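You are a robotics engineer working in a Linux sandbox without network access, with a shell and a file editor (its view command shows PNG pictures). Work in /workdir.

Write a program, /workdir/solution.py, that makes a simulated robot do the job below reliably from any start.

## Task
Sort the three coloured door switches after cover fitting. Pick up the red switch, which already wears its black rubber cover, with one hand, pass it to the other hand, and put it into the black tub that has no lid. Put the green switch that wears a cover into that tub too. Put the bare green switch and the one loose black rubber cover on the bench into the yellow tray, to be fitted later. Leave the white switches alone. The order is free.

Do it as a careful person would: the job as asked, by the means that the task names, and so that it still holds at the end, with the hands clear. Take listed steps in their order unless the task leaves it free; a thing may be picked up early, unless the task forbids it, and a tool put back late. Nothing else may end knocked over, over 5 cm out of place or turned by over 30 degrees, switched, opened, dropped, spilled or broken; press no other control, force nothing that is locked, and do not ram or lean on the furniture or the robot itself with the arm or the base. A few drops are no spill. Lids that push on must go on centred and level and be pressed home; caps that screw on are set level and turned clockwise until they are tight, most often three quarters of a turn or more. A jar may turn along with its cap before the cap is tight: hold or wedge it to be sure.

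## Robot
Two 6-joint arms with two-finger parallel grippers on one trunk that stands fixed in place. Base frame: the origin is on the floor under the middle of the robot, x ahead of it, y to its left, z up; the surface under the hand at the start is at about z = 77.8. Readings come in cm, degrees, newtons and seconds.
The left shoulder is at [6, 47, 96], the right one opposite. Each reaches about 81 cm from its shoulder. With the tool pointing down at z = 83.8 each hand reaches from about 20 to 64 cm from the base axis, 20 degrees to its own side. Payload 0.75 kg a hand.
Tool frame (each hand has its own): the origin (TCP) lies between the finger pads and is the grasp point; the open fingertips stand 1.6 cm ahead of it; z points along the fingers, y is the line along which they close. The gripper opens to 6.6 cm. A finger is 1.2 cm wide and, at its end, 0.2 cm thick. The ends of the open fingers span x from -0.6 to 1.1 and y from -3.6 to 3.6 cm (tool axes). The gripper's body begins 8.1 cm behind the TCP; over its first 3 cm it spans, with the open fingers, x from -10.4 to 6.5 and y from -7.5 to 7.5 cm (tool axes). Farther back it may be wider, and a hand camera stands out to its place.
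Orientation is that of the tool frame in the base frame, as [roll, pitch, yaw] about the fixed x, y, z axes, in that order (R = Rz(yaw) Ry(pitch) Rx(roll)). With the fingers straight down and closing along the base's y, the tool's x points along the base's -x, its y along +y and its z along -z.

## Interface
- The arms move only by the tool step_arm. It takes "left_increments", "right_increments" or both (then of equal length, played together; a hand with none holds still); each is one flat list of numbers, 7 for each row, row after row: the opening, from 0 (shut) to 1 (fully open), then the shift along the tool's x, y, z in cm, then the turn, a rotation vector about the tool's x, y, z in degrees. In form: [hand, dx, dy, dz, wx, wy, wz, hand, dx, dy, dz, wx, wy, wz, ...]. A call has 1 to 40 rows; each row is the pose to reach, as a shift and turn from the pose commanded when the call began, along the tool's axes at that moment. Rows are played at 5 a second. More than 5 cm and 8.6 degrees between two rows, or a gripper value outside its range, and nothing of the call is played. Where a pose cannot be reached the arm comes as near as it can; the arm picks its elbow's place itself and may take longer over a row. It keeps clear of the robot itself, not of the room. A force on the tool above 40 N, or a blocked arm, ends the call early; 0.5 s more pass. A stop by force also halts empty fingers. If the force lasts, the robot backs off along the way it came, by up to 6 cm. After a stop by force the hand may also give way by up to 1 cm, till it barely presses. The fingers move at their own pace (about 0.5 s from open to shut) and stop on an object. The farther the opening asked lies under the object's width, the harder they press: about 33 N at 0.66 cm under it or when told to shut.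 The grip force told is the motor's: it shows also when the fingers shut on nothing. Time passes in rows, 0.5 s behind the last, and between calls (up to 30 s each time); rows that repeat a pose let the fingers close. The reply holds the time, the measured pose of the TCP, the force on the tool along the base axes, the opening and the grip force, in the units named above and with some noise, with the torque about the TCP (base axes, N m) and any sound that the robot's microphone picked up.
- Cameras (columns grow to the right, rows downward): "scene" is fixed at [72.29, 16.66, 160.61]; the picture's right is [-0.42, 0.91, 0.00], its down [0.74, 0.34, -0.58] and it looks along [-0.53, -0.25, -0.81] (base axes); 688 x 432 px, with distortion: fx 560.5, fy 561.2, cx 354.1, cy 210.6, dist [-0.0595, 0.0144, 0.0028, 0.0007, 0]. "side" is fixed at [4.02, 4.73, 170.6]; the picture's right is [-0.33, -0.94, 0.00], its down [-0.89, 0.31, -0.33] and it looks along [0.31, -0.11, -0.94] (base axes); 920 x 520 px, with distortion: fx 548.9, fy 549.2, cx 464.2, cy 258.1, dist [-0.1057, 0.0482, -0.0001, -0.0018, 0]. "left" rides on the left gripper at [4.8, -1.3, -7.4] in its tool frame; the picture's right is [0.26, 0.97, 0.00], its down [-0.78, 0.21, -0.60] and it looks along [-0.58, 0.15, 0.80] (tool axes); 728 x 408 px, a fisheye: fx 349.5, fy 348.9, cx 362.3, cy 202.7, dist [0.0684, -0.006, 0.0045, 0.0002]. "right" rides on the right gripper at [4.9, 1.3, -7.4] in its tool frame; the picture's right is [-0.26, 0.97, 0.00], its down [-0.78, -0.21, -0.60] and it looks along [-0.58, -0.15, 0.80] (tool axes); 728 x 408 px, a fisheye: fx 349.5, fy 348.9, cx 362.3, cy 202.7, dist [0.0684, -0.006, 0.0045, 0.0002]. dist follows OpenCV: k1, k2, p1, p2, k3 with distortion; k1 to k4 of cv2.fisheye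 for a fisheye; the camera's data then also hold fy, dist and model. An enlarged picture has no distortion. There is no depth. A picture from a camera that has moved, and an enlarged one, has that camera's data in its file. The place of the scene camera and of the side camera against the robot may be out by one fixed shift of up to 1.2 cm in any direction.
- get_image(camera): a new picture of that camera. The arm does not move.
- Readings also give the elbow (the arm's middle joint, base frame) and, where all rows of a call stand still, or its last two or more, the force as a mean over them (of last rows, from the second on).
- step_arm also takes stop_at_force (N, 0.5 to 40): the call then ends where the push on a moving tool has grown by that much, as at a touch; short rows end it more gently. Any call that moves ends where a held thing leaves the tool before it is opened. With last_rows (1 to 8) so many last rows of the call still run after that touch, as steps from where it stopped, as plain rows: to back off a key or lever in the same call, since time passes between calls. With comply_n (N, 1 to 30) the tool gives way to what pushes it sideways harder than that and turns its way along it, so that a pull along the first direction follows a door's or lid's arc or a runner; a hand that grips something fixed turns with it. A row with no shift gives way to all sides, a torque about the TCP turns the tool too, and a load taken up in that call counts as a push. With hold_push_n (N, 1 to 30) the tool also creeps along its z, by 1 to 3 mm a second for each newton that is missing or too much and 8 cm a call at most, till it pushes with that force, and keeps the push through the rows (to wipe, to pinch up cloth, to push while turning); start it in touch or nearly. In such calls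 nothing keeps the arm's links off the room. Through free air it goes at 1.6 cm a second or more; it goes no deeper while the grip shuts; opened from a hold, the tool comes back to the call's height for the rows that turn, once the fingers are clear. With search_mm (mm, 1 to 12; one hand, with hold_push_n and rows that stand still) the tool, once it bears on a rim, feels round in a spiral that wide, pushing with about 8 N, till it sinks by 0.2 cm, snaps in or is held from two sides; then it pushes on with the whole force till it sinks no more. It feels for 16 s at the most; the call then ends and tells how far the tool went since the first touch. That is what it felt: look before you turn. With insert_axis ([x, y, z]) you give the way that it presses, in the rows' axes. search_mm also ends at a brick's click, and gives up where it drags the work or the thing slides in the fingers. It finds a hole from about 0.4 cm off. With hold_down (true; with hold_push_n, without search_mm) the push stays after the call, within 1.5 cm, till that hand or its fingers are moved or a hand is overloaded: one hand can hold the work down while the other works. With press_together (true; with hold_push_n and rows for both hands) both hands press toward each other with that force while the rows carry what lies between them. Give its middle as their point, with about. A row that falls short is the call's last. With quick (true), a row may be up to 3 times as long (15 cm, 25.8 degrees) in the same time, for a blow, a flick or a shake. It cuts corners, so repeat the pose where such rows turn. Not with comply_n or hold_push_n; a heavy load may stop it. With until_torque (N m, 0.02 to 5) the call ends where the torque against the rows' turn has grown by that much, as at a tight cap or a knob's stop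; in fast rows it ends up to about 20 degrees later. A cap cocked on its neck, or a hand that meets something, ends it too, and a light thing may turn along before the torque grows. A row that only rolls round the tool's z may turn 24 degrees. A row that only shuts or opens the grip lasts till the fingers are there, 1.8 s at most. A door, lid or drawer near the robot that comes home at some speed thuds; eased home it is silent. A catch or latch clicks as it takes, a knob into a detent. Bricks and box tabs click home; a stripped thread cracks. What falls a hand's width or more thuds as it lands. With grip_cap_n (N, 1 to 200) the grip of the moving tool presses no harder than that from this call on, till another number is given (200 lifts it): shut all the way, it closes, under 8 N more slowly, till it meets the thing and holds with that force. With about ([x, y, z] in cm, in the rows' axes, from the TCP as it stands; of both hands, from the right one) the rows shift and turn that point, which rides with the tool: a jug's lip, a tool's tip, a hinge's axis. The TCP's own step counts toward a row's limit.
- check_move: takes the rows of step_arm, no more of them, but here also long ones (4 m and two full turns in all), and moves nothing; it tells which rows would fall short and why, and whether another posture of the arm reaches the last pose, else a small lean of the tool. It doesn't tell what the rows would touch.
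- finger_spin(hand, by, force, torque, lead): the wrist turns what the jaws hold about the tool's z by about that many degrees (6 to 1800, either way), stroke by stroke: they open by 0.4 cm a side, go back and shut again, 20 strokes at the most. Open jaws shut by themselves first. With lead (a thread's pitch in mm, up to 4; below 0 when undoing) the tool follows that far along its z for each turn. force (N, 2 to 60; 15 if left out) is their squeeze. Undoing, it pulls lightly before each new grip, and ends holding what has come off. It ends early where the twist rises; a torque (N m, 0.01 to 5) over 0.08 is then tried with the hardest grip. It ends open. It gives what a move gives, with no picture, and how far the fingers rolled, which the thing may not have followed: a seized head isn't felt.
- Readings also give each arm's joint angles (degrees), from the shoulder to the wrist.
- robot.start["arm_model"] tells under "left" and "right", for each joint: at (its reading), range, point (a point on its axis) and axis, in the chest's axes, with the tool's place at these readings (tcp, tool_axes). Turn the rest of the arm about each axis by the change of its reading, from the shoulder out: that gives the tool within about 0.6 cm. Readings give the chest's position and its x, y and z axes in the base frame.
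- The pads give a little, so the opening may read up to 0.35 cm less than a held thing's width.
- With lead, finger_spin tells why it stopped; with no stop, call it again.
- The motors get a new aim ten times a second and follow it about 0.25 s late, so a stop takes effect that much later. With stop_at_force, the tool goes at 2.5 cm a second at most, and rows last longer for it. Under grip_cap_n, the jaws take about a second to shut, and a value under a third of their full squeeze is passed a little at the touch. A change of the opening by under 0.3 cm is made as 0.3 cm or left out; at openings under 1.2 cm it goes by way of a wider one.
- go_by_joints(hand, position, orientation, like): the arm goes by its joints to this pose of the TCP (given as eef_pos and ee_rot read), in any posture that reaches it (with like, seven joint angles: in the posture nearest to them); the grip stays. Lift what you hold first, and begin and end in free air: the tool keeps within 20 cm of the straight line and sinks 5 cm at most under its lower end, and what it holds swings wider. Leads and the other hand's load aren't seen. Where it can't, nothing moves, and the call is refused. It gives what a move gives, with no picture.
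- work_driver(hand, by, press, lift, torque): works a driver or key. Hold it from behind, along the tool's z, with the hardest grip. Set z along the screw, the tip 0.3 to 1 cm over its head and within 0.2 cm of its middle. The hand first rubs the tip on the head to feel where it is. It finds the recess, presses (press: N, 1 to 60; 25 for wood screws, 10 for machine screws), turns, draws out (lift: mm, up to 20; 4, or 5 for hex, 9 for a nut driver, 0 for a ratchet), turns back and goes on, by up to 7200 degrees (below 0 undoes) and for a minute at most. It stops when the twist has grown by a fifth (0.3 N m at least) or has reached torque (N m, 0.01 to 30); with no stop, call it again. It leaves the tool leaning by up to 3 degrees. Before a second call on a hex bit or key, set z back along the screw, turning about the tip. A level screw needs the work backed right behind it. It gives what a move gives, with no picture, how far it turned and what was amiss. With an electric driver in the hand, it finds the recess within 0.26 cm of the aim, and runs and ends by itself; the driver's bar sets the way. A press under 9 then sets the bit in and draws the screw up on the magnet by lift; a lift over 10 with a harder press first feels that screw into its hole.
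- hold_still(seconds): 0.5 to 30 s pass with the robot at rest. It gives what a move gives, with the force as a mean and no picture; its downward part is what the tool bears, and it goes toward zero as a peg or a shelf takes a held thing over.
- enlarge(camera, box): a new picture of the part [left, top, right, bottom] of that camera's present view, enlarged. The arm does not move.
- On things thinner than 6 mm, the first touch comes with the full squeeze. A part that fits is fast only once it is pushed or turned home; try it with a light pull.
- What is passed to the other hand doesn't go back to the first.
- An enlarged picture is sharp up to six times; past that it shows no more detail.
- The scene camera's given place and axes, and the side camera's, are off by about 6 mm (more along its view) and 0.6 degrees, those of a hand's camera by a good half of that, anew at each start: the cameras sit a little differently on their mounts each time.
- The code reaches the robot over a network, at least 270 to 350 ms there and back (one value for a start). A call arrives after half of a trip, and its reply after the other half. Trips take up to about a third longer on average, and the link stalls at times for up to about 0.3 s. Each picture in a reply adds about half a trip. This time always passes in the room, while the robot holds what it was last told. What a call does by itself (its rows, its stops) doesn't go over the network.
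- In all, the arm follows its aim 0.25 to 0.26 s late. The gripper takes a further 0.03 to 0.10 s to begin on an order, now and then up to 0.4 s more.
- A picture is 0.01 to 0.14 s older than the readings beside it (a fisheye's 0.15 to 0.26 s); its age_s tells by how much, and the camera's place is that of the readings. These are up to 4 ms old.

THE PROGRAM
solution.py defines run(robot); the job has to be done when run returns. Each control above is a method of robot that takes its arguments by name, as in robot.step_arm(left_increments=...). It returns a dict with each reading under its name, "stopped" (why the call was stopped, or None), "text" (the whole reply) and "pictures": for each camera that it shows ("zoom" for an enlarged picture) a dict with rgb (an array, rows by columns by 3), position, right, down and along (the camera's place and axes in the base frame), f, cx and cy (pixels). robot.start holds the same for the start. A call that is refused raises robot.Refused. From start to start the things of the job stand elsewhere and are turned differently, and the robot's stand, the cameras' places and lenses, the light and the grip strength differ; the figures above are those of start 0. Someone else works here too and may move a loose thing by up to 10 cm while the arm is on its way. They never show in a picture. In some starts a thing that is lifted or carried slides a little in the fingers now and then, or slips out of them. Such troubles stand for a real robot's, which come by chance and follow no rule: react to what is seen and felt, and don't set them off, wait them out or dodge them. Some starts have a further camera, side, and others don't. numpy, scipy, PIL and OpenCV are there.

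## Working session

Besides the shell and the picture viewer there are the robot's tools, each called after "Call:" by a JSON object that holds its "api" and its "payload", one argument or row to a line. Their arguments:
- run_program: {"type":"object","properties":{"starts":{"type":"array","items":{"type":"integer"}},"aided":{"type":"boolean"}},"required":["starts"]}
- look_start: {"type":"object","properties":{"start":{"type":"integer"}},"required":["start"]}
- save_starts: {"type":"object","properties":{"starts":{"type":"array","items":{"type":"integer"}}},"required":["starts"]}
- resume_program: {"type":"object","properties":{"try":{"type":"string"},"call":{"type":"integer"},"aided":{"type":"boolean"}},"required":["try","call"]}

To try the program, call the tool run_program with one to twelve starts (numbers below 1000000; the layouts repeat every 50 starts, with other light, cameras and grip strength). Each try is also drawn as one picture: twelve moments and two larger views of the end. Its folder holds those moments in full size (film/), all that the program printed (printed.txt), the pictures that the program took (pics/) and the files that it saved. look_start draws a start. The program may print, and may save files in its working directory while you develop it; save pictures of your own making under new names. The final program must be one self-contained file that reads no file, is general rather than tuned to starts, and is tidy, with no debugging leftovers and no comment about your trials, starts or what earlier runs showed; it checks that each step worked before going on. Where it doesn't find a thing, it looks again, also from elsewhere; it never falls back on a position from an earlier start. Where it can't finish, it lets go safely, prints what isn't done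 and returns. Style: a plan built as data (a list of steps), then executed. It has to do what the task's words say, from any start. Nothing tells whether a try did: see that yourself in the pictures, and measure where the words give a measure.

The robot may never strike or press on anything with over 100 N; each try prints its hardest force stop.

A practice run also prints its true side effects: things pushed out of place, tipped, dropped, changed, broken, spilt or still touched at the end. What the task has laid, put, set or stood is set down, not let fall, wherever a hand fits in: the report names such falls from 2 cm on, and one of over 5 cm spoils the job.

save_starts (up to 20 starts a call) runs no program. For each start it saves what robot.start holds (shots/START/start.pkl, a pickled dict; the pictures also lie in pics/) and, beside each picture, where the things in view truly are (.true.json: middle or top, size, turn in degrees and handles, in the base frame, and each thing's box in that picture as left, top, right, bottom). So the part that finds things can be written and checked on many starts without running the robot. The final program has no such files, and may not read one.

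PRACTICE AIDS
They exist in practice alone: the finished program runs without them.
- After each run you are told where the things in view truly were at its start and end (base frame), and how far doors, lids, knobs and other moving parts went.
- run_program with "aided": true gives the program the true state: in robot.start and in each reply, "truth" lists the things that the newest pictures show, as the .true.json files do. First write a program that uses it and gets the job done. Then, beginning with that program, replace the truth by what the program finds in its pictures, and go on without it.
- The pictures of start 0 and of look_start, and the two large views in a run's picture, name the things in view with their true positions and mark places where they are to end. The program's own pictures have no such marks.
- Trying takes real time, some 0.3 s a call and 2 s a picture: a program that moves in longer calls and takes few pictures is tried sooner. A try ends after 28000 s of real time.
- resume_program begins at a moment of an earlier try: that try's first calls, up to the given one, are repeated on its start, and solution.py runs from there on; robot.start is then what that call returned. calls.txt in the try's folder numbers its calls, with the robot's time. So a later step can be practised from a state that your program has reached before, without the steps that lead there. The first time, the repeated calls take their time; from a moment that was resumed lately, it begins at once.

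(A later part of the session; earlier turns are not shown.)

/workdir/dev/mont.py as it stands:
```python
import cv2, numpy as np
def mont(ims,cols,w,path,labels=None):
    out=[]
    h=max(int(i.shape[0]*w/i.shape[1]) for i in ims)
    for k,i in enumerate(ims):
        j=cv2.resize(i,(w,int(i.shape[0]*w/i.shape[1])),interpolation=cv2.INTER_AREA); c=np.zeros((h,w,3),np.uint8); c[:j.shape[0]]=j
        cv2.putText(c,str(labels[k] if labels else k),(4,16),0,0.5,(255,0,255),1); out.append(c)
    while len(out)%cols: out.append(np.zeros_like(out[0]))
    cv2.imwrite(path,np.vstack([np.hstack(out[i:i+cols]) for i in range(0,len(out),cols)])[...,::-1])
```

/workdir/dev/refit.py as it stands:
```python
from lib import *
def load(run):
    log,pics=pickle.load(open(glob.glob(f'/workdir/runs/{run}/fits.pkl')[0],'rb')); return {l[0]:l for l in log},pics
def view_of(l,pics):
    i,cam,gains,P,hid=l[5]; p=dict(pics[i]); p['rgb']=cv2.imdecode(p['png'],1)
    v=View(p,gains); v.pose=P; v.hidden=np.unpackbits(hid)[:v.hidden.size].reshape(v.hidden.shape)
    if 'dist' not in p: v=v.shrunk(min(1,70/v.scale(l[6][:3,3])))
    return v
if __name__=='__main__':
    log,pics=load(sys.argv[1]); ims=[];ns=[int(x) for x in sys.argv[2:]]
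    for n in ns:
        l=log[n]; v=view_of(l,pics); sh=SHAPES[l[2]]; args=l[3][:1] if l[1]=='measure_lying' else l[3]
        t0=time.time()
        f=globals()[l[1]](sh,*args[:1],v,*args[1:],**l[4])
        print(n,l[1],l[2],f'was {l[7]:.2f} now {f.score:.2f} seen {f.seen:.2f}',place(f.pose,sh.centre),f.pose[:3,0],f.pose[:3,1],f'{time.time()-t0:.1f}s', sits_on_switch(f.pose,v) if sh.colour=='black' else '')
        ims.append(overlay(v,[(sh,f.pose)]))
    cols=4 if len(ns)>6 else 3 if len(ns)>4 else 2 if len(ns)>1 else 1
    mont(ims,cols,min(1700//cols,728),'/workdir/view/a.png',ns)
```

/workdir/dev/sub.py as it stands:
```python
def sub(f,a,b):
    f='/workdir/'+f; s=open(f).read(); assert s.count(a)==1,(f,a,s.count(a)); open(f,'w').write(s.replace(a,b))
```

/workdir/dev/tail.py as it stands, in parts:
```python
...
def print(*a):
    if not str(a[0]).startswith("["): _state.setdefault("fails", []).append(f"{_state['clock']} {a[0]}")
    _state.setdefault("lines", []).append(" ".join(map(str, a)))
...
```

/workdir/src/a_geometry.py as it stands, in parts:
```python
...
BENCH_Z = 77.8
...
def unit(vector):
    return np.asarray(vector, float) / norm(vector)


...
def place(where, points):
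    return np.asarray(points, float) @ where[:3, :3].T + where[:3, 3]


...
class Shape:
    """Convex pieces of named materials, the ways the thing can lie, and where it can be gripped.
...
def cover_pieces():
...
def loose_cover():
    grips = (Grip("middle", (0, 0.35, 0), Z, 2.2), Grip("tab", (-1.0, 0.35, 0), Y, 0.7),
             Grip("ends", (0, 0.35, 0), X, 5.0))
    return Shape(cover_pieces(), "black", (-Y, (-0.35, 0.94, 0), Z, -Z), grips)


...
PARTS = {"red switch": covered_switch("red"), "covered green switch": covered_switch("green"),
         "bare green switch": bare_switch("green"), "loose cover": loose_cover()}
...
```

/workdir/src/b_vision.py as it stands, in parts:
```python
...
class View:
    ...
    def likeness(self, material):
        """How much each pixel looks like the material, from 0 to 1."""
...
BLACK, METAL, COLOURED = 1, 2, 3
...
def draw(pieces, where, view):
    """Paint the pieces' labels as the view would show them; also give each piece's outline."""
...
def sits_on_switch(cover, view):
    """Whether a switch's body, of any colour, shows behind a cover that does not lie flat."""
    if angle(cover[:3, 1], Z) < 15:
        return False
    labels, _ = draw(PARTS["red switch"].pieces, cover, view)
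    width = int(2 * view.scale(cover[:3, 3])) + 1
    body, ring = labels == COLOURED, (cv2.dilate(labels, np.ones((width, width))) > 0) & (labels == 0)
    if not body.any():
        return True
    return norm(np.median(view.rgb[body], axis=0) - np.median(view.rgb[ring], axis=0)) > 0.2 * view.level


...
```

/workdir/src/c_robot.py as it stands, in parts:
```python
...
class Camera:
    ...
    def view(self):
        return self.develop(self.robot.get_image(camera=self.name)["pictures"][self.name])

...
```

```bash
cd /workdir && cat dev/lib.py && ls runs | tail -20 && grep -n "loose cover\|STOPPED\|FAULT\|pick" runs/013_start27/trace.txt | sed -n 1,80p
```

```text
import sys, glob, pickle, json, time
sys.path.insert(0,'/workdir/dev')
from mont import mont
exec(''.join(open(f).read() for f in sorted(glob.glob('/workdir/src/*.py'))))
np.set_printoptions(precision=2,suppress=True,linewidth=200)
def toolpose(r,h): return pose(Rotation.from_euler('xyz',r[h+'_ee_rot'],degrees=True).as_matrix(),r[h+'_eef_pos'])
def overlay(view,items,hid=True):
    im=np.clip(view.rgb,0,255).astype(np.uint8).copy()
    if hid:
        cs,_=cv2.findContours(view.hidden,cv2.RETR_LIST,cv2.CHAIN_APPROX_NONE); cv2.drawContours(im,cs,-1,(0,120,255),1)
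    for shape,T in items:
        e,_=border(shape,T,view)
        for u in e.pixels: cv2.circle(im,(int(round(u[0])),int(round(u[1]))),1,(255,0,255),-1)
    return im
def truth(s):
    th={}
    for f in glob.glob(f'/workdir/shots/{s}/pics/*.true.json'):
        for t in json.load(open(f))['things']: th[(t['name'],tuple(t['centre']))]=t
    return list(th.values())
009_start17
009_start18
009_start6
010_start19
010_start20
010_start21
010_start22
010_start23
010_start24
010_start25
010_start26
012_start27
012_start28
012_start29
012_start30
013_start27
013_start30
013_start31
013_start32
013_start35
2:FAULT no side camera
8:[  17.4] ===== pick bare green switch tray
13:FAULT moved bare green switch [-5.21 -1.18  0.  ]
15:pick bare green switch: the left camera does not show the bare green switch where it was seen
16:[  32.3] ===== pick bare green switch tray
40:FAULT drop bare green switch from left at [40.36 25.6  81.38] width 0.0
42:[  89.4] ===== pick bare green switch tray
51:[  94.8] ===== pick loose cover tray
54:[  94.8]    #28 measure_lying loose cover sc 0.40 seen 1.00 at [ 38.79 -19.59  78.91] x [0.01 1.   0.  ] y [-1.    0.01 -0.  ]
55:[  94.8]    #29 measure_lying loose cover sc 0.50 seen 0.37 at [ 48.43 -12.6   78.88] x [ 1.   -0.06 -0.04] y [ 0.04 -0.01  1.  ]
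56:[ 108.8]    #30 measure_lying loose cover sc 0.95 seen 1.00 at [34.78 -1.19 78.98] x [-0.    1.   -0.06] y [0.05 0.06 1.  ]
57:[ 118.3]    #31 measure_lying loose cover sc 0.98 seen 1.00 at [34.98 -0.7  78.84] x [-0.01  1.   -0.02] y [0.02 0.02 1.  ]
63:[ 127.8]    #34 measure_again loose cover sc 0.88 seen 1.00 at [34.89 -0.45 79.05] moved [-0.09  0.24  0.21] rot [-2. -0.  0.]
65:[ 130.8]    #35 measure_again loose cover sc 0.92 seen 1.00 at [34.85 -0.28 79.08] moved [-0.04  0.17  0.03] rot [ 1. -1. -0.]
67:[ 134.2]    #36 measure_again loose cover sc 0.94 seen 1.00 at [34.83 -0.17 79.08] moved [-0.02  0.11 -0.  ] rot [-0.  1. -0.]
69:[ 141.5]    #37 measure_again loose cover sc 0.93 seen 0.70 at [34.96  0.13 87.57] moved [0.06 0.12 0.35] rot [-1.  2. -0.]
70:[ 141.5] ===== put loose cover tray
71:FAULT drop loose cover from left at [36.78 13.63 88.77] width 0.03
72:put loose cover: the loose cover has left the left hand
73:[ 152.1] ===== pick loose cover tray
79:[ 168.9]    #43 measure_lying loose cover sc 0.40 seen 1.00 at [ 38.79 -19.59  78.91] x [0.01 1.   0.  ] y [-1.    0.01 -0.  ]
80:[ 168.9]    #44 measure_lying loose cover sc 0.52 seen 0.36 at [ 48.4  -12.59  78.89] x [ 1.   -0.07 -0.04] y [ 0.04 -0.01  1.  ]
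81:[ 176.5]    #45 measure_lying loose cover sc 0.94 seen 0.91 at [ 39.51 -21.23  79.04] x [ 0.01  1.   -0.06] y [-1.    0.01  0.02]
82:[ 176.5]    #46 measure_lying loose cover sc 0.75 seen 0.86 at [27.45 12.64 78.95] x [-0.98 -0.18 -0.04] y [-0.17  0.97 -0.15]
83:[ 182.8]    #47 measure_lying loose cover sc 0.75 seen 0.70 at [27.71 13.21 79.05] x [-0.97 -0.23 -0.07] y [-0.23  0.97  0.01]
89:[ 193.2]    #50 measure_again loose cover sc 0.75 seen 0.75 at [28.07 13.52 77.93] moved [ 0.37  0.31 -1.13] rot [-10.   1.  -3.]
91:[ 196.5]    #51 measure_again loose cover sc 0.95 seen 0.73 at [27.81 13.49 77.73] moved [-0.27 -0.04 -0.2 ] rot [-4. -4.  0.]
92:[ 199.8]    STOPPED call 105 stopped in row 9 (left hand): the force on the tool passed its limit at 54 N (the readings are from after the stop); the commanded pose is now the measured one | clock: 199.8
93:pick loose cover: the left arm was stopped: stopped in row 9 (left hand): the force on the tool passed its limit at 54 N (the readings are from after the stop); the commanded pose is now the measured one
94:[ 205.4] ===== pick loose cover tray
100:[ 218.6]    #57 measure_lying loose cover sc 0.41 seen 1.00 at [ 38.79 -19.58  78.92] x [0.02 1.   0.01] y [-1.    0.02 -0.  ]
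101:[ 218.6]    #58 measure_lying loose cover sc 0.50 seen 0.36 at [ 48.7  -12.67  78.82] x [ 1.   -0.04 -0.02] y [ 0.02 -0.    1.  ]
102:[ 226.1]    #59 measure_lying loose cover sc 0.93 seen 0.75 at [ 39.56 -21.23  79.04] x [ 0.01  1.   -0.06] y [-1.    0.01  0.02]
103:[ 226.1]    #60 measure_lying loose cover sc 0.95 seen 0.88 at [27.67 13.45 78.45] x [-0.95  0.07  0.31] y [-0.32  0.   -0.95]
104:[ 239.9]    #61 measure_lying loose cover sc 0.98 seen 0.71 at [28.94 15.6  78.4 ] x [-0.93  0.13  0.35] y [-0.33  0.13 -0.93]
105:[ 239.9]    #62 measure_lying loose cover sc 0.85 seen 0.97 at [ 46.54 -17.6   78.93] x [0.06 1.   0.01] y [-1.    0.06  0.01]
106:[ 239.9]    #63 measure_lying loose cover sc 0.92 seen 0.94 at [ 37.87 -19.09  78.98] x [0.05 1.   0.01] y [-1.    0.05  0.05]
107:[ 249.9]    #64 measure_lying loose cover sc 0.99 seen 0.76 at [28.45 13.67 78.49] x [-0.96  0.06  0.28] y [-0.28  0.07 -0.96]
108:[ 256.6]    #65 measure_lying loose cover sc 0.92 seen 0.61 at [ 39.59 -17.89  78.97] x [0.08 1.   0.04] y [-1.    0.08  0.01]
109:[ 263.5]    #66 measure_lying loose cover sc 0.97 seen 0.75 at [29.26 14.27 78.49] x [-0.96  0.05  0.27] y [-0.27  0.08 -0.96]
110:[ 270.2]    #67 measure_lying loose cover sc 0.98 seen 1.00 at [27.68 14.1  78.45] x [-0.95  0.07  0.31] y [-0.31  0.06 -0.95]
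111:pick loose cover: the left camera does not show the loose cover where it was seen
112:[ 274.2] ===== pick loose cover tray
118:[ 285.8]    #73 measure_lying loose cover sc 0.41 seen 1.00 at [ 38.79 -19.58  78.92] x [0.02 1.   0.01] y [-1.    0.02 -0.  ]
119:[ 285.8]    #74 measure_lying loose cover sc 0.53 seen 0.37 at [ 48.43 -12.6   78.88] x [ 1.   -0.06 -0.04] y [ 0.04 -0.01  1.  ]
120:[ 293.4]    #75 measure_lying loose cover sc 0.95 seen 0.87 at [ 39.52 -21.23  79.04] x [ 0.01  1.   -0.06] y [-1.    0.01  0.02]
121:[ 302.8]    #76 measure_lying loose cover sc 0.98 seen 0.64 at [28.94 15.59 78.42] x [-0.93  0.13  0.35] y [-0.33  0.14 -0.93]
122:[ 302.8]    #77 measure_lying loose cover sc 0.85 seen 0.97 at [ 46.53 -17.59  78.93] x [0.06 1.   0.01] y [-1.    0.06  0.01]
123:[ 302.8]    #78 measure_lying loose cover sc 0.93 seen 0.94 at [ 37.86 -19.11  78.98] x [0.05 1.   0.01] y [-1.    0.05  0.05]
124:[ 318.0]    #79 measure_lying loose cover sc 0.89 seen 0.77 at [ 39.59 -17.95  79.06] x [0.03 1.   0.07] y [-1.    0.03  0.06]
125:[ 324.8]    #80 measure_lying loose cover sc 0.89 seen 0.16 at [46.    2.97 78.4 ] x [ 0.92 -0.15  0.35] y [ 0.35 -0.06 -0.94]
126:[ 331.9]    #81 measure_lying loose cover sc 0.91 seen 0.96 at [ 49.32 -19.64  79.03] x [ 0.01  1.   -0.05] y [-1.    0.01  0.01]
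127:[ 331.9]    #82 measure_lying loose cover sc 0.83 seen 0.96 at [ 39.68 -21.76  79.05] x [ 0.01  1.   -0.06] y [-1.    0.01  0.02]
128:[ 342.2]    #83 measure_lying loose cover sc 0.90 seen 0.94 at [ 47.21 -16.72  78.99] x [0.05 1.   0.02] y [-1.    0.05  0.06]
129:[ 342.2]    #84 measure_lying loose cover sc 0.88 seen 0.94 at [ 38.32 -18.25  78.96] x [ 0.06  1.   -0.01] y [-1.    0.06  0.02]
130:[ 357.1]    #85 measure_lying loose cover sc 0.89 seen 0.93 at [ 48.98 -15.64  79.08] x [0.03 1.   0.08] y [-1.    0.03  0.06]
131:[ 357.1]    #86 measure_lying loose cover sc 0.79 seen 0.91 at [ 39.82 -17.    78.99] x [0.05 1.   0.05] y [-1.    0.05  0.01]
132:[ 380.6]    #87 measure_lying loose cover sc 0.92 seen 0.96 at [ 47.37 -16.52  79.  ] x [0.05 1.   0.02] y [-1.    0.05  0.06]
133:[ 399.0]    #88 measure_lying loose cover sc 0.56 seen 0.82 at [ 48.83 -15.41  79.03] x [ 0.07  1.   -0.05] y [-1.    0.07  0.02]
134:pick loose cover: no camera shows the loose cover
135:[ 410.8] ===== pick loose cover tray
141:[ 421.9]    #94 measure_lying loose cover sc 0.41 seen 0.99 at [ 38.79 -19.58  78.92] x [0.02 1.   0.01] y [-1.    0.02 -0.  ]
142:[ 421.9]    #95 measure_lying loose cover sc 0.53 seen 0.36 at [ 48.44 -12.6   78.88] x [ 1.   -0.06 -0.04] y [ 0.04 -0.    1.  ]
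143:[ 429.1]    #96 measure_lying loose cover sc 0.92 seen 0.77 at [ 39.58 -21.25  79.04] x [ 0.01  1.   -0.06] y [-1.    0.01  0.02]
144:[ 429.1]    #97 measure_lying loose cover sc 0.93 seen 0.87 at [27.7  13.45 78.46] x [-0.95  0.08  0.3 ] y [-0.3   0.   -0.95]
145:[ 439.8]    #98 measure_lying loose cover sc 0.98 seen 0.66 at [28.95 15.56 78.42] x [-0.93  0.13  0.35] y [-0.33  0.15 -0.93]
146:[ 439.8]    #99 measure_lying loose cover sc 0.87 seen 0.98 at [ 46.55 -17.6   78.93] x [0.06 1.   0.  ] y [-1.    0.06  0.02]
147:[ 439.8]    #100 measure_lying loose cover sc 0.93 seen 0.93 at [ 37.86 -19.1   78.97] x [0.05 1.   0.  ] y [-1.    0.05  0.05]
148:[ 449.1]    #101 measure_lying loose cover sc 0.98 seen 0.79 at [28.45 13.69 78.49] x [-0.96  0.06  0.28] y [-0.27  0.08 -0.96]
149:[ 455.8]    #102 measure_lying loose cover sc 0.89 seen 0.84 at [ 39.58 -17.91  79.06] x [0.03 1.   0.07] y [-1.    0.03  0.06]
150:[ 462.3]    #103 measure_lying loose cover sc 0.99 seen 0.74 at [29.22 14.29 78.49] x [-0.96  0.05  0.28] y [-0.27  0.08 -0.96]
151:[ 469.1]    #104 measure_lying loose cover sc 0.99 seen 0.99 at [27.7  14.09 78.44] x [-0.95  0.07  0.32] y [-0.31  0.07 -0.95]
152:pick loose cover: the left camera does not show the loose cover where it was seen
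153:[ 472.9] ===== pick loose cover tray
159:[ 484.3]    #110 measure_lying loose cover sc 0.41 seen 0.99 at [ 38.8  -19.58  78.92] x [0.02 1.   0.01] y [-1.    0.02 -0.  ]
160:[ 484.3]    #111 measure_lying loose cover sc 0.53 seen 0.37 at [ 48.45 -12.6   78.88] x [ 1.   -0.06 -0.04] y [ 0.04 -0.    1.  ]
161:[ 491.7]    #112 measure_lying loose cover sc 0.94 seen 0.84 at [ 39.56 -21.24  79.05] x [ 0.01  1.   -0.06] y [-1.    0.01  0.02]
162:[ 500.9]    #113 measure_lying loose cover sc 0.84 seen 0.67 at [29.39 16.01 78.94] x [-0.87  0.49  0.01] y [0.49 0.87 0.02]
163:[ 500.9]    #114 measure_lying loose cover sc 0.91 seen 0.91 at [ 46.94 -17.57  78.52] x [-0.18  0.95  0.26] y [-0.13  0.23 -0.96]
164:[ 500.9]    #115 measure_lying loose cover sc 0.92 seen 0.94 at [ 37.9  -19.11  78.98] x [0.05 1.   0.01] y [-1.    0.05  0.06]
```

```bash
cd /workdir && python3 dev/refit.py 013_start27 46 47 50 51 60 67
```

```text
46 measure_lying loose cover was 0.75 now 0.75 seen 0.86 [27.45 12.65 78.95] [-0.98 -0.18 -0.04] [-0.17  0.97 -0.15] 0.5s False
47 measure_lying loose cover was 0.75 now 0.75 seen 0.70 [27.7  13.21 79.06] [-0.97 -0.23 -0.07] [-0.23  0.97  0.01] 0.5s False
50 measure_again loose cover was 0.75 now 0.75 seen 0.75 [28.08 13.52 77.93] [-0.98 -0.19 -0.01] [-0.19  0.97 -0.16] 0.1s False
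51 measure_again loose cover was 0.95 now 0.94 seen 0.73 [27.81 13.49 77.71] [-0.98 -0.2  -0.07] [-0.18  0.96 -0.24] 0.1s True
60 measure_lying loose cover was 0.95 now 0.94 seen 0.88 [27.68 13.45 78.46] [-0.95  0.08  0.3 ] [-0.3   0.   -0.95] 0.5s True
67 measure_lying loose cover was 0.98 now 0.98 seen 1.00 [27.68 14.1  78.45] [-0.95  0.07  0.31] [-0.3   0.06 -0.95] 0.5s True
```

View /workdir/view/a.png

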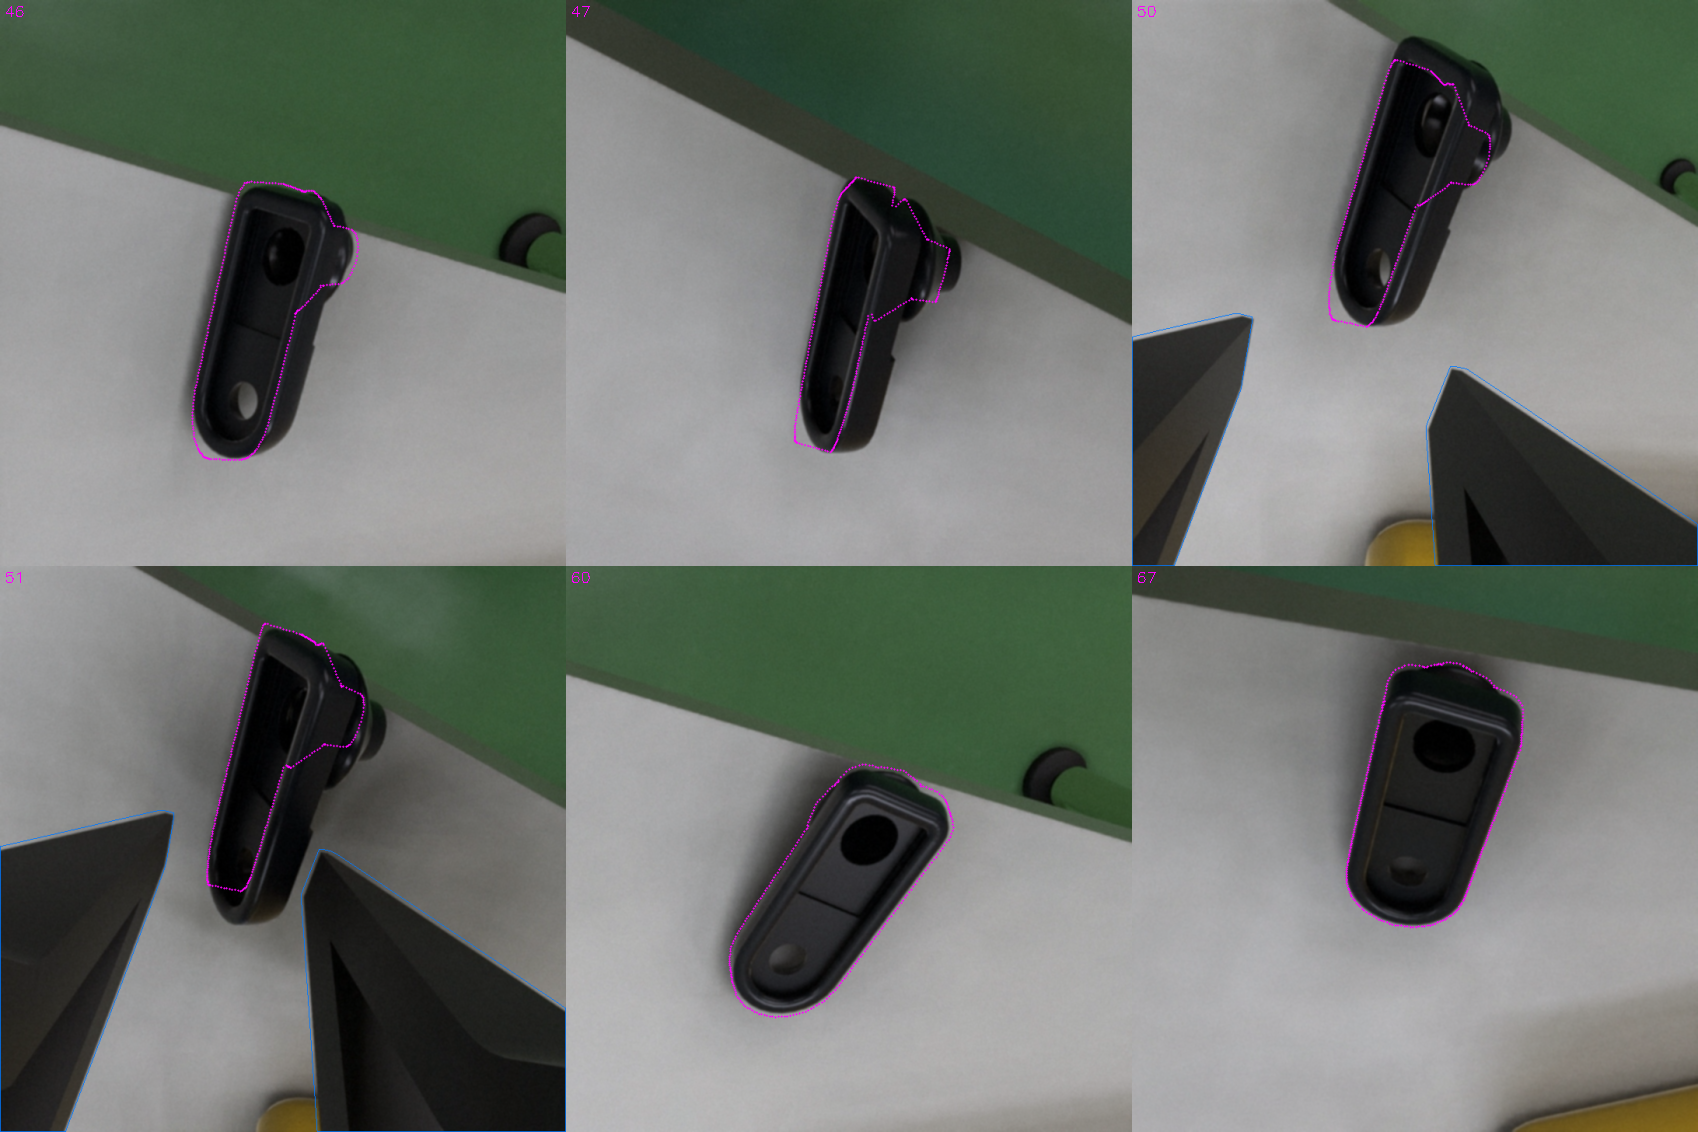

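```bash
cd /workdir && cat > dev/t10.py <<'EOF'
from lib import *
from scipy.spatial import Delaunay
rng=np.random.default_rng(0)
for name,sh in PARTS.items():
    lo,hi=sh.corners.min(0),sh.corners.max(0)
    P=rng.uniform(lo,hi,(60000,3)); ins=np.zeros(len(P),bool)
    for m,c in sh.pieces: ins|=Delaunay(c).find_simplex(P)>=0
    com=P[ins].mean(0); H=ConvexHull(sh.corners)
    eq=H.equations; groups={}
    for e,s in zip(eq,H.simplices): groups.setdefault(tuple(e.round(2)),set()).update(s)
    print(name,'com',com)
    for e,idx in groups.items():
        n=np.array(e[:3]); n/=norm(n); pts=sh.corners[list(idx)]
        u=unit(np.cross(n,[.3,.5,.8])); v=np.cross(n,u); flat=np.c_[pts@u,pts@v]
        try: h=ConvexHull(flat)
        except Exception: continue
        m=-(h.equations[:,:2]@[com@u,com@v]+h.equations[:,2]).max()
        if m>-0.12: print('   ',n,'margin %.2f height %.2f area %.2f'%(m,-(n@com+e[3]),h.volume))
EOF
python3 dev/t10.py
```

```text
red switch com [ 0.67 -0.11 -0.  ]
    [-0.63 -0.78  0.  ] margin 0.29 height 1.90 area 1.67
    [-0.62 -0.71  0.32] margin -0.04 height 1.98 area 0.44
    [-0.31  0.9   0.31] margin -0.06 height 1.85 area 0.50
    [-0.62 -0.71 -0.32] margin -0.04 height 1.97 area 0.44
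    [ 0.8   0.53 -0.27] margin 0.12 height 2.09 area 0.25
    [ 0.89  0.42 -0.18] margin -0.06 height 2.09 area 0.07
    [ 0.86  0.46 -0.23] margin -0.05 height 2.10 area 0.04
    [-0.35  0.93  0.07] margin 0.04 height 1.86 area 0.34
    [-0.34  0.92  0.17] margin 0.00 height 1.86 area 0.58
    [-0.33  0.92  0.22] margin 0.03 height 1.85 area 0.30
    [0.89 0.42 0.18] margin -0.06 height 2.10 area 0.07
    [0.86 0.46 0.23] margin -0.05 height 2.10 area 0.04
    [0.8  0.53 0.27] margin 0.12 height 2.10 area 0.25
    [-0.35  0.94  0.06] margin -0.02 height 1.85 area 0.63
    [-0.35  0.94 -0.06] margin -0.02 height 1.85 area 0.63
    [-0.34  0.92 -0.17] margin -0.00 height 1.86 area 0.58
    [-0.33  0.92 -0.22] margin 0.03 height 1.85 area 0.30
    [-0.35  0.93 -0.07] margin 0.04 height 1.86 area 0.34
    [-0.31  0.9  -0.31] margin -0.06 height 1.84 area 0.50
    [-0.48 -0.88  0.  ] margin 0.05 height 1.92 area 1.63
    [-0.   -0.18 -0.98] margin 0.31 height 1.07 area 5.72
    [ 0.99 -0.17  0.  ] margin 0.42 height 1.79 area 3.31
    [-0.   -0.18  0.98] margin 0.31 height 1.07 area 5.72
    [ 0.  0. -1.] margin -0.11 height 1.11 area 2.39
    [ 0.84  0.52 -0.17] margin 0.00 height 2.10 area 0.36
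    [ 0. -0.  1.] margin -0.11 height 1.11 area 2.39
    [ 1.  0. -0.] margin -0.11 height 1.83 area 1.15
    [0.84 0.52 0.17] margin 0.00 height 2.10 area 0.36
covered green switch com [ 0.65 -0.12  0.  ]
    [-0.63 -0.78  0.  ] margin 0.30 height 1.89 area 1.67
    [-0.62 -0.71  0.32] margin -0.04 height 1.96 area 0.44
    [-0.31  0.9   0.31] margin -0.06 height 1.85 area 0.50
    [-0.62 -0.71 -0.32] margin -0.03 height 1.97 area 0.44
    [ 0.8   0.53 -0.27] margin 0.12 height 2.11 area 0.25
    [ 0.89  0.42 -0.18] margin -0.06 height 2.11 area 0.07
    [ 0.86  0.46 -0.23] margin -0.05 height 2.11 area 0.04
    [-0.35  0.93  0.07] margin 0.04 height 1.86 area 0.34
    [-0.34  0.92  0.17] margin 0.00 height 1.86 area 0.58
    [-0.33  0.92  0.22] margin 0.03 height 1.85 area 0.30
    [0.89 0.42 0.18] margin -0.06 height 2.11 area 0.07
    [0.86 0.46 0.23] margin -0.04 height 2.11 area 0.04
    [0.8  0.53 0.27] margin 0.12 height 2.11 area 0.25
    [-0.35  0.94  0.06] margin -0.02 height 1.86 area 0.63
    [-0.35  0.94 -0.06] margin -0.02 height 1.86 area 0.63
    [-0.34  0.92 -0.17] margin 0.00 height 1.86 area 0.58
    [-0.33  0.92 -0.22] margin 0.03 height 1.85 area 0.30
    [-0.35  0.93 -0.07] margin 0.04 height 1.86 area 0.34
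    [-0.31  0.9  -0.31] margin -0.06 height 1.85 area 0.50
    [-0.48 -0.88  0.  ] margin 0.05 height 1.91 area 1.63
    [-0.   -0.18 -0.98] margin 0.32 height 1.07 area 5.72
    [ 0.99 -0.17  0.  ] margin 0.43 height 1.80 area 3.31
    [-0.   -0.18  0.98] margin 0.31 height 1.07 area 5.72
    [ 0.  0. -1.] margin -0.12 height 1.11 area 2.39
    [ 0.84  0.52 -0.17] margin 0.00 height 2.11 area 0.36
    [ 0. -0.  1.] margin -0.12 height 1.11 area 2.39
    [ 1.  0. -0.] margin -0.12 height 1.85 area 1.15
    [0.84 0.52 0.17] margin 0.00 height 2.11 area 0.36
bare green switch com [ 0.9  -0.71 -0.  ]
    [ 0.67  0.58 -0.45] margin -0.06 height 1.89 area 0.08
    [0.67 0.58 0.45] margin -0.06 height 1.89 area 0.08
    [-0.   -0.07 -1.  ] margin 0.90 height 0.79 area 6.18
    [-0.48 -0.88  0.  ] margin 0.55 height 1.50 area 1.63
    [-0.35  0.93 -0.07] margin 0.02 height 2.05 area 0.78
    [ 1.   -0.06  0.  ] margin 0.78 height 1.30 area 3.85
    [-0.   -0.07  1.  ] margin 0.90 height 0.79 area 6.18
    [ 0. -1.  0.] margin 0.07 height 1.67 area 1.71
    [-0.35  0.93  0.07] margin 0.03 height 2.05 area 0.78
loose cover com [0.42 0.54 0.  ]
    [ 0.    0.03 -1.  ] margin -0.12 height 1.12 area 0.50
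    [-0.05  0.53 -0.85] margin 0.30 height 1.12 area 1.63
    [0.   0.03 1.  ] margin -0.12 height 1.11 area 0.50
    [-0.05  0.53  0.85] margin 0.30 height 1.11 area 1.63
    [-0.35  0.94  0.06] margin 0.02 height 1.16 area 0.63
    [-0.35  0.94 -0.06] margin 0.03 height 1.16 area 0.63
    [-0.31  0.9  -0.31] margin -0.07 height 1.19 area 0.50
    [-0.35  0.93 -0.07] margin -0.01 height 1.16 area 0.34
    [-0.34  0.92 -0.17] margin -0.03 height 1.17 area 0.58
    [-0.33  0.92 -0.22] margin -0.06 height 1.17 area 0.30
    [-0.34  0.92  0.17] margin -0.02 height 1.17 area 0.58
    [-0.35  0.93  0.07] margin -0.01 height 1.16 area 0.34
    [-0.26  0.83 -0.5 ] margin -0.00 height 1.20 area 0.40
    [-0.28  0.86 -0.42] margin -0.01 height 1.20 area 0.24
    [-0.31  0.9   0.31] margin -0.07 height 1.18 area 0.50
    [-0.33  0.92  0.22] margin -0.06 height 1.17 area 0.30
    [-0.26  0.83  0.5 ] margin 0.00 height 1.20 area 0.40
    [-0.28  0.86  0.42] margin -0.01 height 1.20 area 0.24
    [ 0. -0. -1.] margin 0.15 height 1.11 area 2.39
    [0.84 0.52 0.17] margin -0.06 height 1.97 area 0.36
    [-0.99  0.   -0.16] margin -0.12 height 2.88 area 0.24
    [0. 0. 1.] margin 0.15 height 1.11 area 2.39
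    [1. 0. 0.] margin 0.40 height 2.08 area 1.15
    [ 0. -1. -0.] margin 1.11 height 0.54 area 10.45
    [ 0.84  0.52 -0.17] margin -0.05 height 1.97 area 0.36
```

```bash
cd /workdir && cat > dev/t11.py <<'EOF'
from lib import *
import re
rows=[]
for run in sorted(glob.glob('/workdir/runs/0*')):
    try: log,pics=pickle.load(open(run+'/fits.pkl','rb'))
    except Exception: continue
    for l in log:
        if l[1]=='measure_again' and l[2] in PARTS and l[7]>0.45:
            low=place(l[6],PARTS[l[2]].corners)[:,2].min()-BENCH_Z
            if low<2.5: rows.append((low,run.split('/')[-1],l[0],l[2],l[7]))
rows.sort(); print(len(rows)); 
for r in rows[:25]+rows[-8:]: print('%.2f'%r[0],*r[1:4],'%.2f'%r[4])
print(np.percentile([r[0] for r in rows],[1,5,25,50,75,95,99]))
EOF
python3 dev/t11.py
```

```text
509
-1.24 013_start27 51 loose cover 0.95
-1.00 006_start0 29 loose cover 0.97
-0.98 013_start27 50 loose cover 0.75
-0.96 006_start0 31 loose cover 0.99
-0.94 006_start0 30 loose cover 0.98
-0.91 012_start27 31 bare green switch 0.68
-0.89 013_start30 56 loose cover 0.72
-0.87 013_start30 57 loose cover 0.75
-0.85 010_start23 53 covered green switch 0.82
-0.77 013_start32 26 bare green switch 0.50
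-0.76 008_start12 11 bare green switch 0.88
-0.75 010_start23 68 red switch 0.77
-0.74 010_start25 9 bare green switch 0.89
-0.72 013_start32 25 bare green switch 0.58
-0.71 010_start26 13 bare green switch 0.91
-0.71 010_start23 55 covered green switch 0.83
-0.70 012_start28 105 red switch 0.79
-0.69 010_start23 54 covered green switch 0.86
-0.68 008_start5 43 covered green switch 0.74
-0.68 008_start11 9 bare green switch 0.94
-0.67 008_start10 9 bare green switch 0.71
-0.67 012_start27 30 bare green switch 0.84
-0.66 008_start12 12 bare green switch 0.86
-0.66 013_start31 27 loose cover 0.87
-0.64 008_start5 58 red switch 0.81
0.45 013_start32 106 red switch 0.80
0.47 013_start32 86 covered green switch 0.77
0.48 013_start32 74 covered green switch 0.77
0.48 013_start32 73 covered green switch 0.81
0.48 013_start32 72 covered green switch 0.82
0.53 009_start16 12 bare green switch 0.79
0.54 009_start16 13 bare green switch 0.75
0.54 009_start16 11 bare green switch 0.75
[-0.9  -0.62 -0.31 -0.12  0.08  0.29  0.48]
```

```bash
cd /workdir && python3 - <<'EOF'
import sys; sys.path.insert(0,'dev')
from sub import sub
sub('src/a_geometry.py','''    return Shape(cover_pieces(), "black", (-Y, (-0.35, 0.94, 0), Z, -Z), grips)
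''','''    downs = (-Y, (-0.35, 0.94, 0), (-0.05, 0.53, 0.85), (-0.05, 0.53, -0.85), Z, -Z, X)
    return Shape(cover_pieces(), "black", downs, grips)
''')
sub('src/b_vision.py','''    labels, _ = draw(PARTS["red switch"].pieces, cover, view)
    width = int(2 * view.scale(cover[:3, 3])) + 1
    body, ring = labels == COLOURED, (cv2.dilate(labels, np.ones((width, width))) > 0) & (labels == 0)
    if not body.any():
        return True
    return norm(np.median(view.rgb[body], axis=0) - np.median(view.rgb[ring], axis=0)) > 0.2 * view.level
''','''    switch, alone = (draw(PARTS[part].pieces, cover, view)[0] for part in ("red switch", "loose cover"))
    body, scale = switch == COLOURED, view.scale(cover[:3, 3])
    ring = (cv2.dilate(switch, np.ones((int(2 * scale) + 1,) * 2)) > 0) & (switch == 0)
    before, beside = body & (alone > 0), body & (alone == 0)
    if before.sum() > beside.sum():
        return view.likeness("black")[before].mean() < 0.7
    if not beside.any():
        return True
    tint = np.median(view.rgb[beside], axis=0) - np.median(view.rgb[ring], axis=0)
    return norm(tint) > 0.2 * view.level
''')
EOF
python3 dev/refit.py 013_start27 46 47 60 67 61 64 113 114 45 62 63 65
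```

```text
46 measure_lying loose cover was 0.75 now 0.93 seen 1.00 [27.42 12.8  78.74] [-0.98 -0.18 -0.  ] [-0.15  0.84 -0.52] 0.7s False
47 measure_lying loose cover was 0.75 now 0.95 seen 0.99 [27.69 13.37 78.75] [-0.98 -0.19  0.  ] [-0.16  0.81 -0.57] 0.8s False
60 measure_lying loose cover was 0.95 now 0.94 seen 0.88 [27.68 13.45 78.46] [-0.95  0.08  0.3 ] [-0.3   0.   -0.95] 0.7s False
67 measure_lying loose cover was 0.98 now 0.98 seen 1.00 [27.68 14.1  78.45] [-0.95  0.07  0.31] [-0.3   0.06 -0.95] 0.8s False
61 measure_lying loose cover was 0.98 now 0.98 seen 0.71 [28.94 15.6  78.4 ] [-0.93  0.13  0.35] [-0.33  0.13 -0.93] 0.8s False
64 measure_lying loose cover was 0.99 now 0.98 seen 0.76 [28.45 13.67 78.49] [-0.96  0.06  0.28] [-0.28  0.07 -0.96] 0.8s False
113 measure_lying loose cover was 0.84 now 0.85 seen 0.67 [29.39 16.01 78.94] [-0.87  0.5   0.01] [0.5  0.87 0.02] 0.8s True
114 measure_lying loose cover was 0.91 now 0.85 seen 0.99 [ 46.57 -17.61  78.93] [0.06 1.   0.  ] [-1.    0.06  0.02] 0.8s True
45 measure_lying loose cover was 0.94 now 0.94 seen 0.91 [ 39.51 -21.24  79.04] [ 0.01  1.   -0.06] [-1.    0.01  0.02] 0.8s True
62 measure_lying loose cover was 0.85 now 0.85 seen 0.97 [ 46.54 -17.6   78.93] [0.06 1.   0.  ] [-1.    0.06  0.01] 0.8s True
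63 measure_lying loose cover was 0.92 now 0.92 seen 0.94 [ 37.87 -19.09  78.98] [0.05 1.   0.01] [-1.    0.05  0.05] 0.9s True
65 measure_lying loose cover was 0.92 now 0.92 seen 0.61 [ 39.59 -17.88  78.97] [0.08 1.   0.03] [-1.    0.08  0.01] 0.8s True
```

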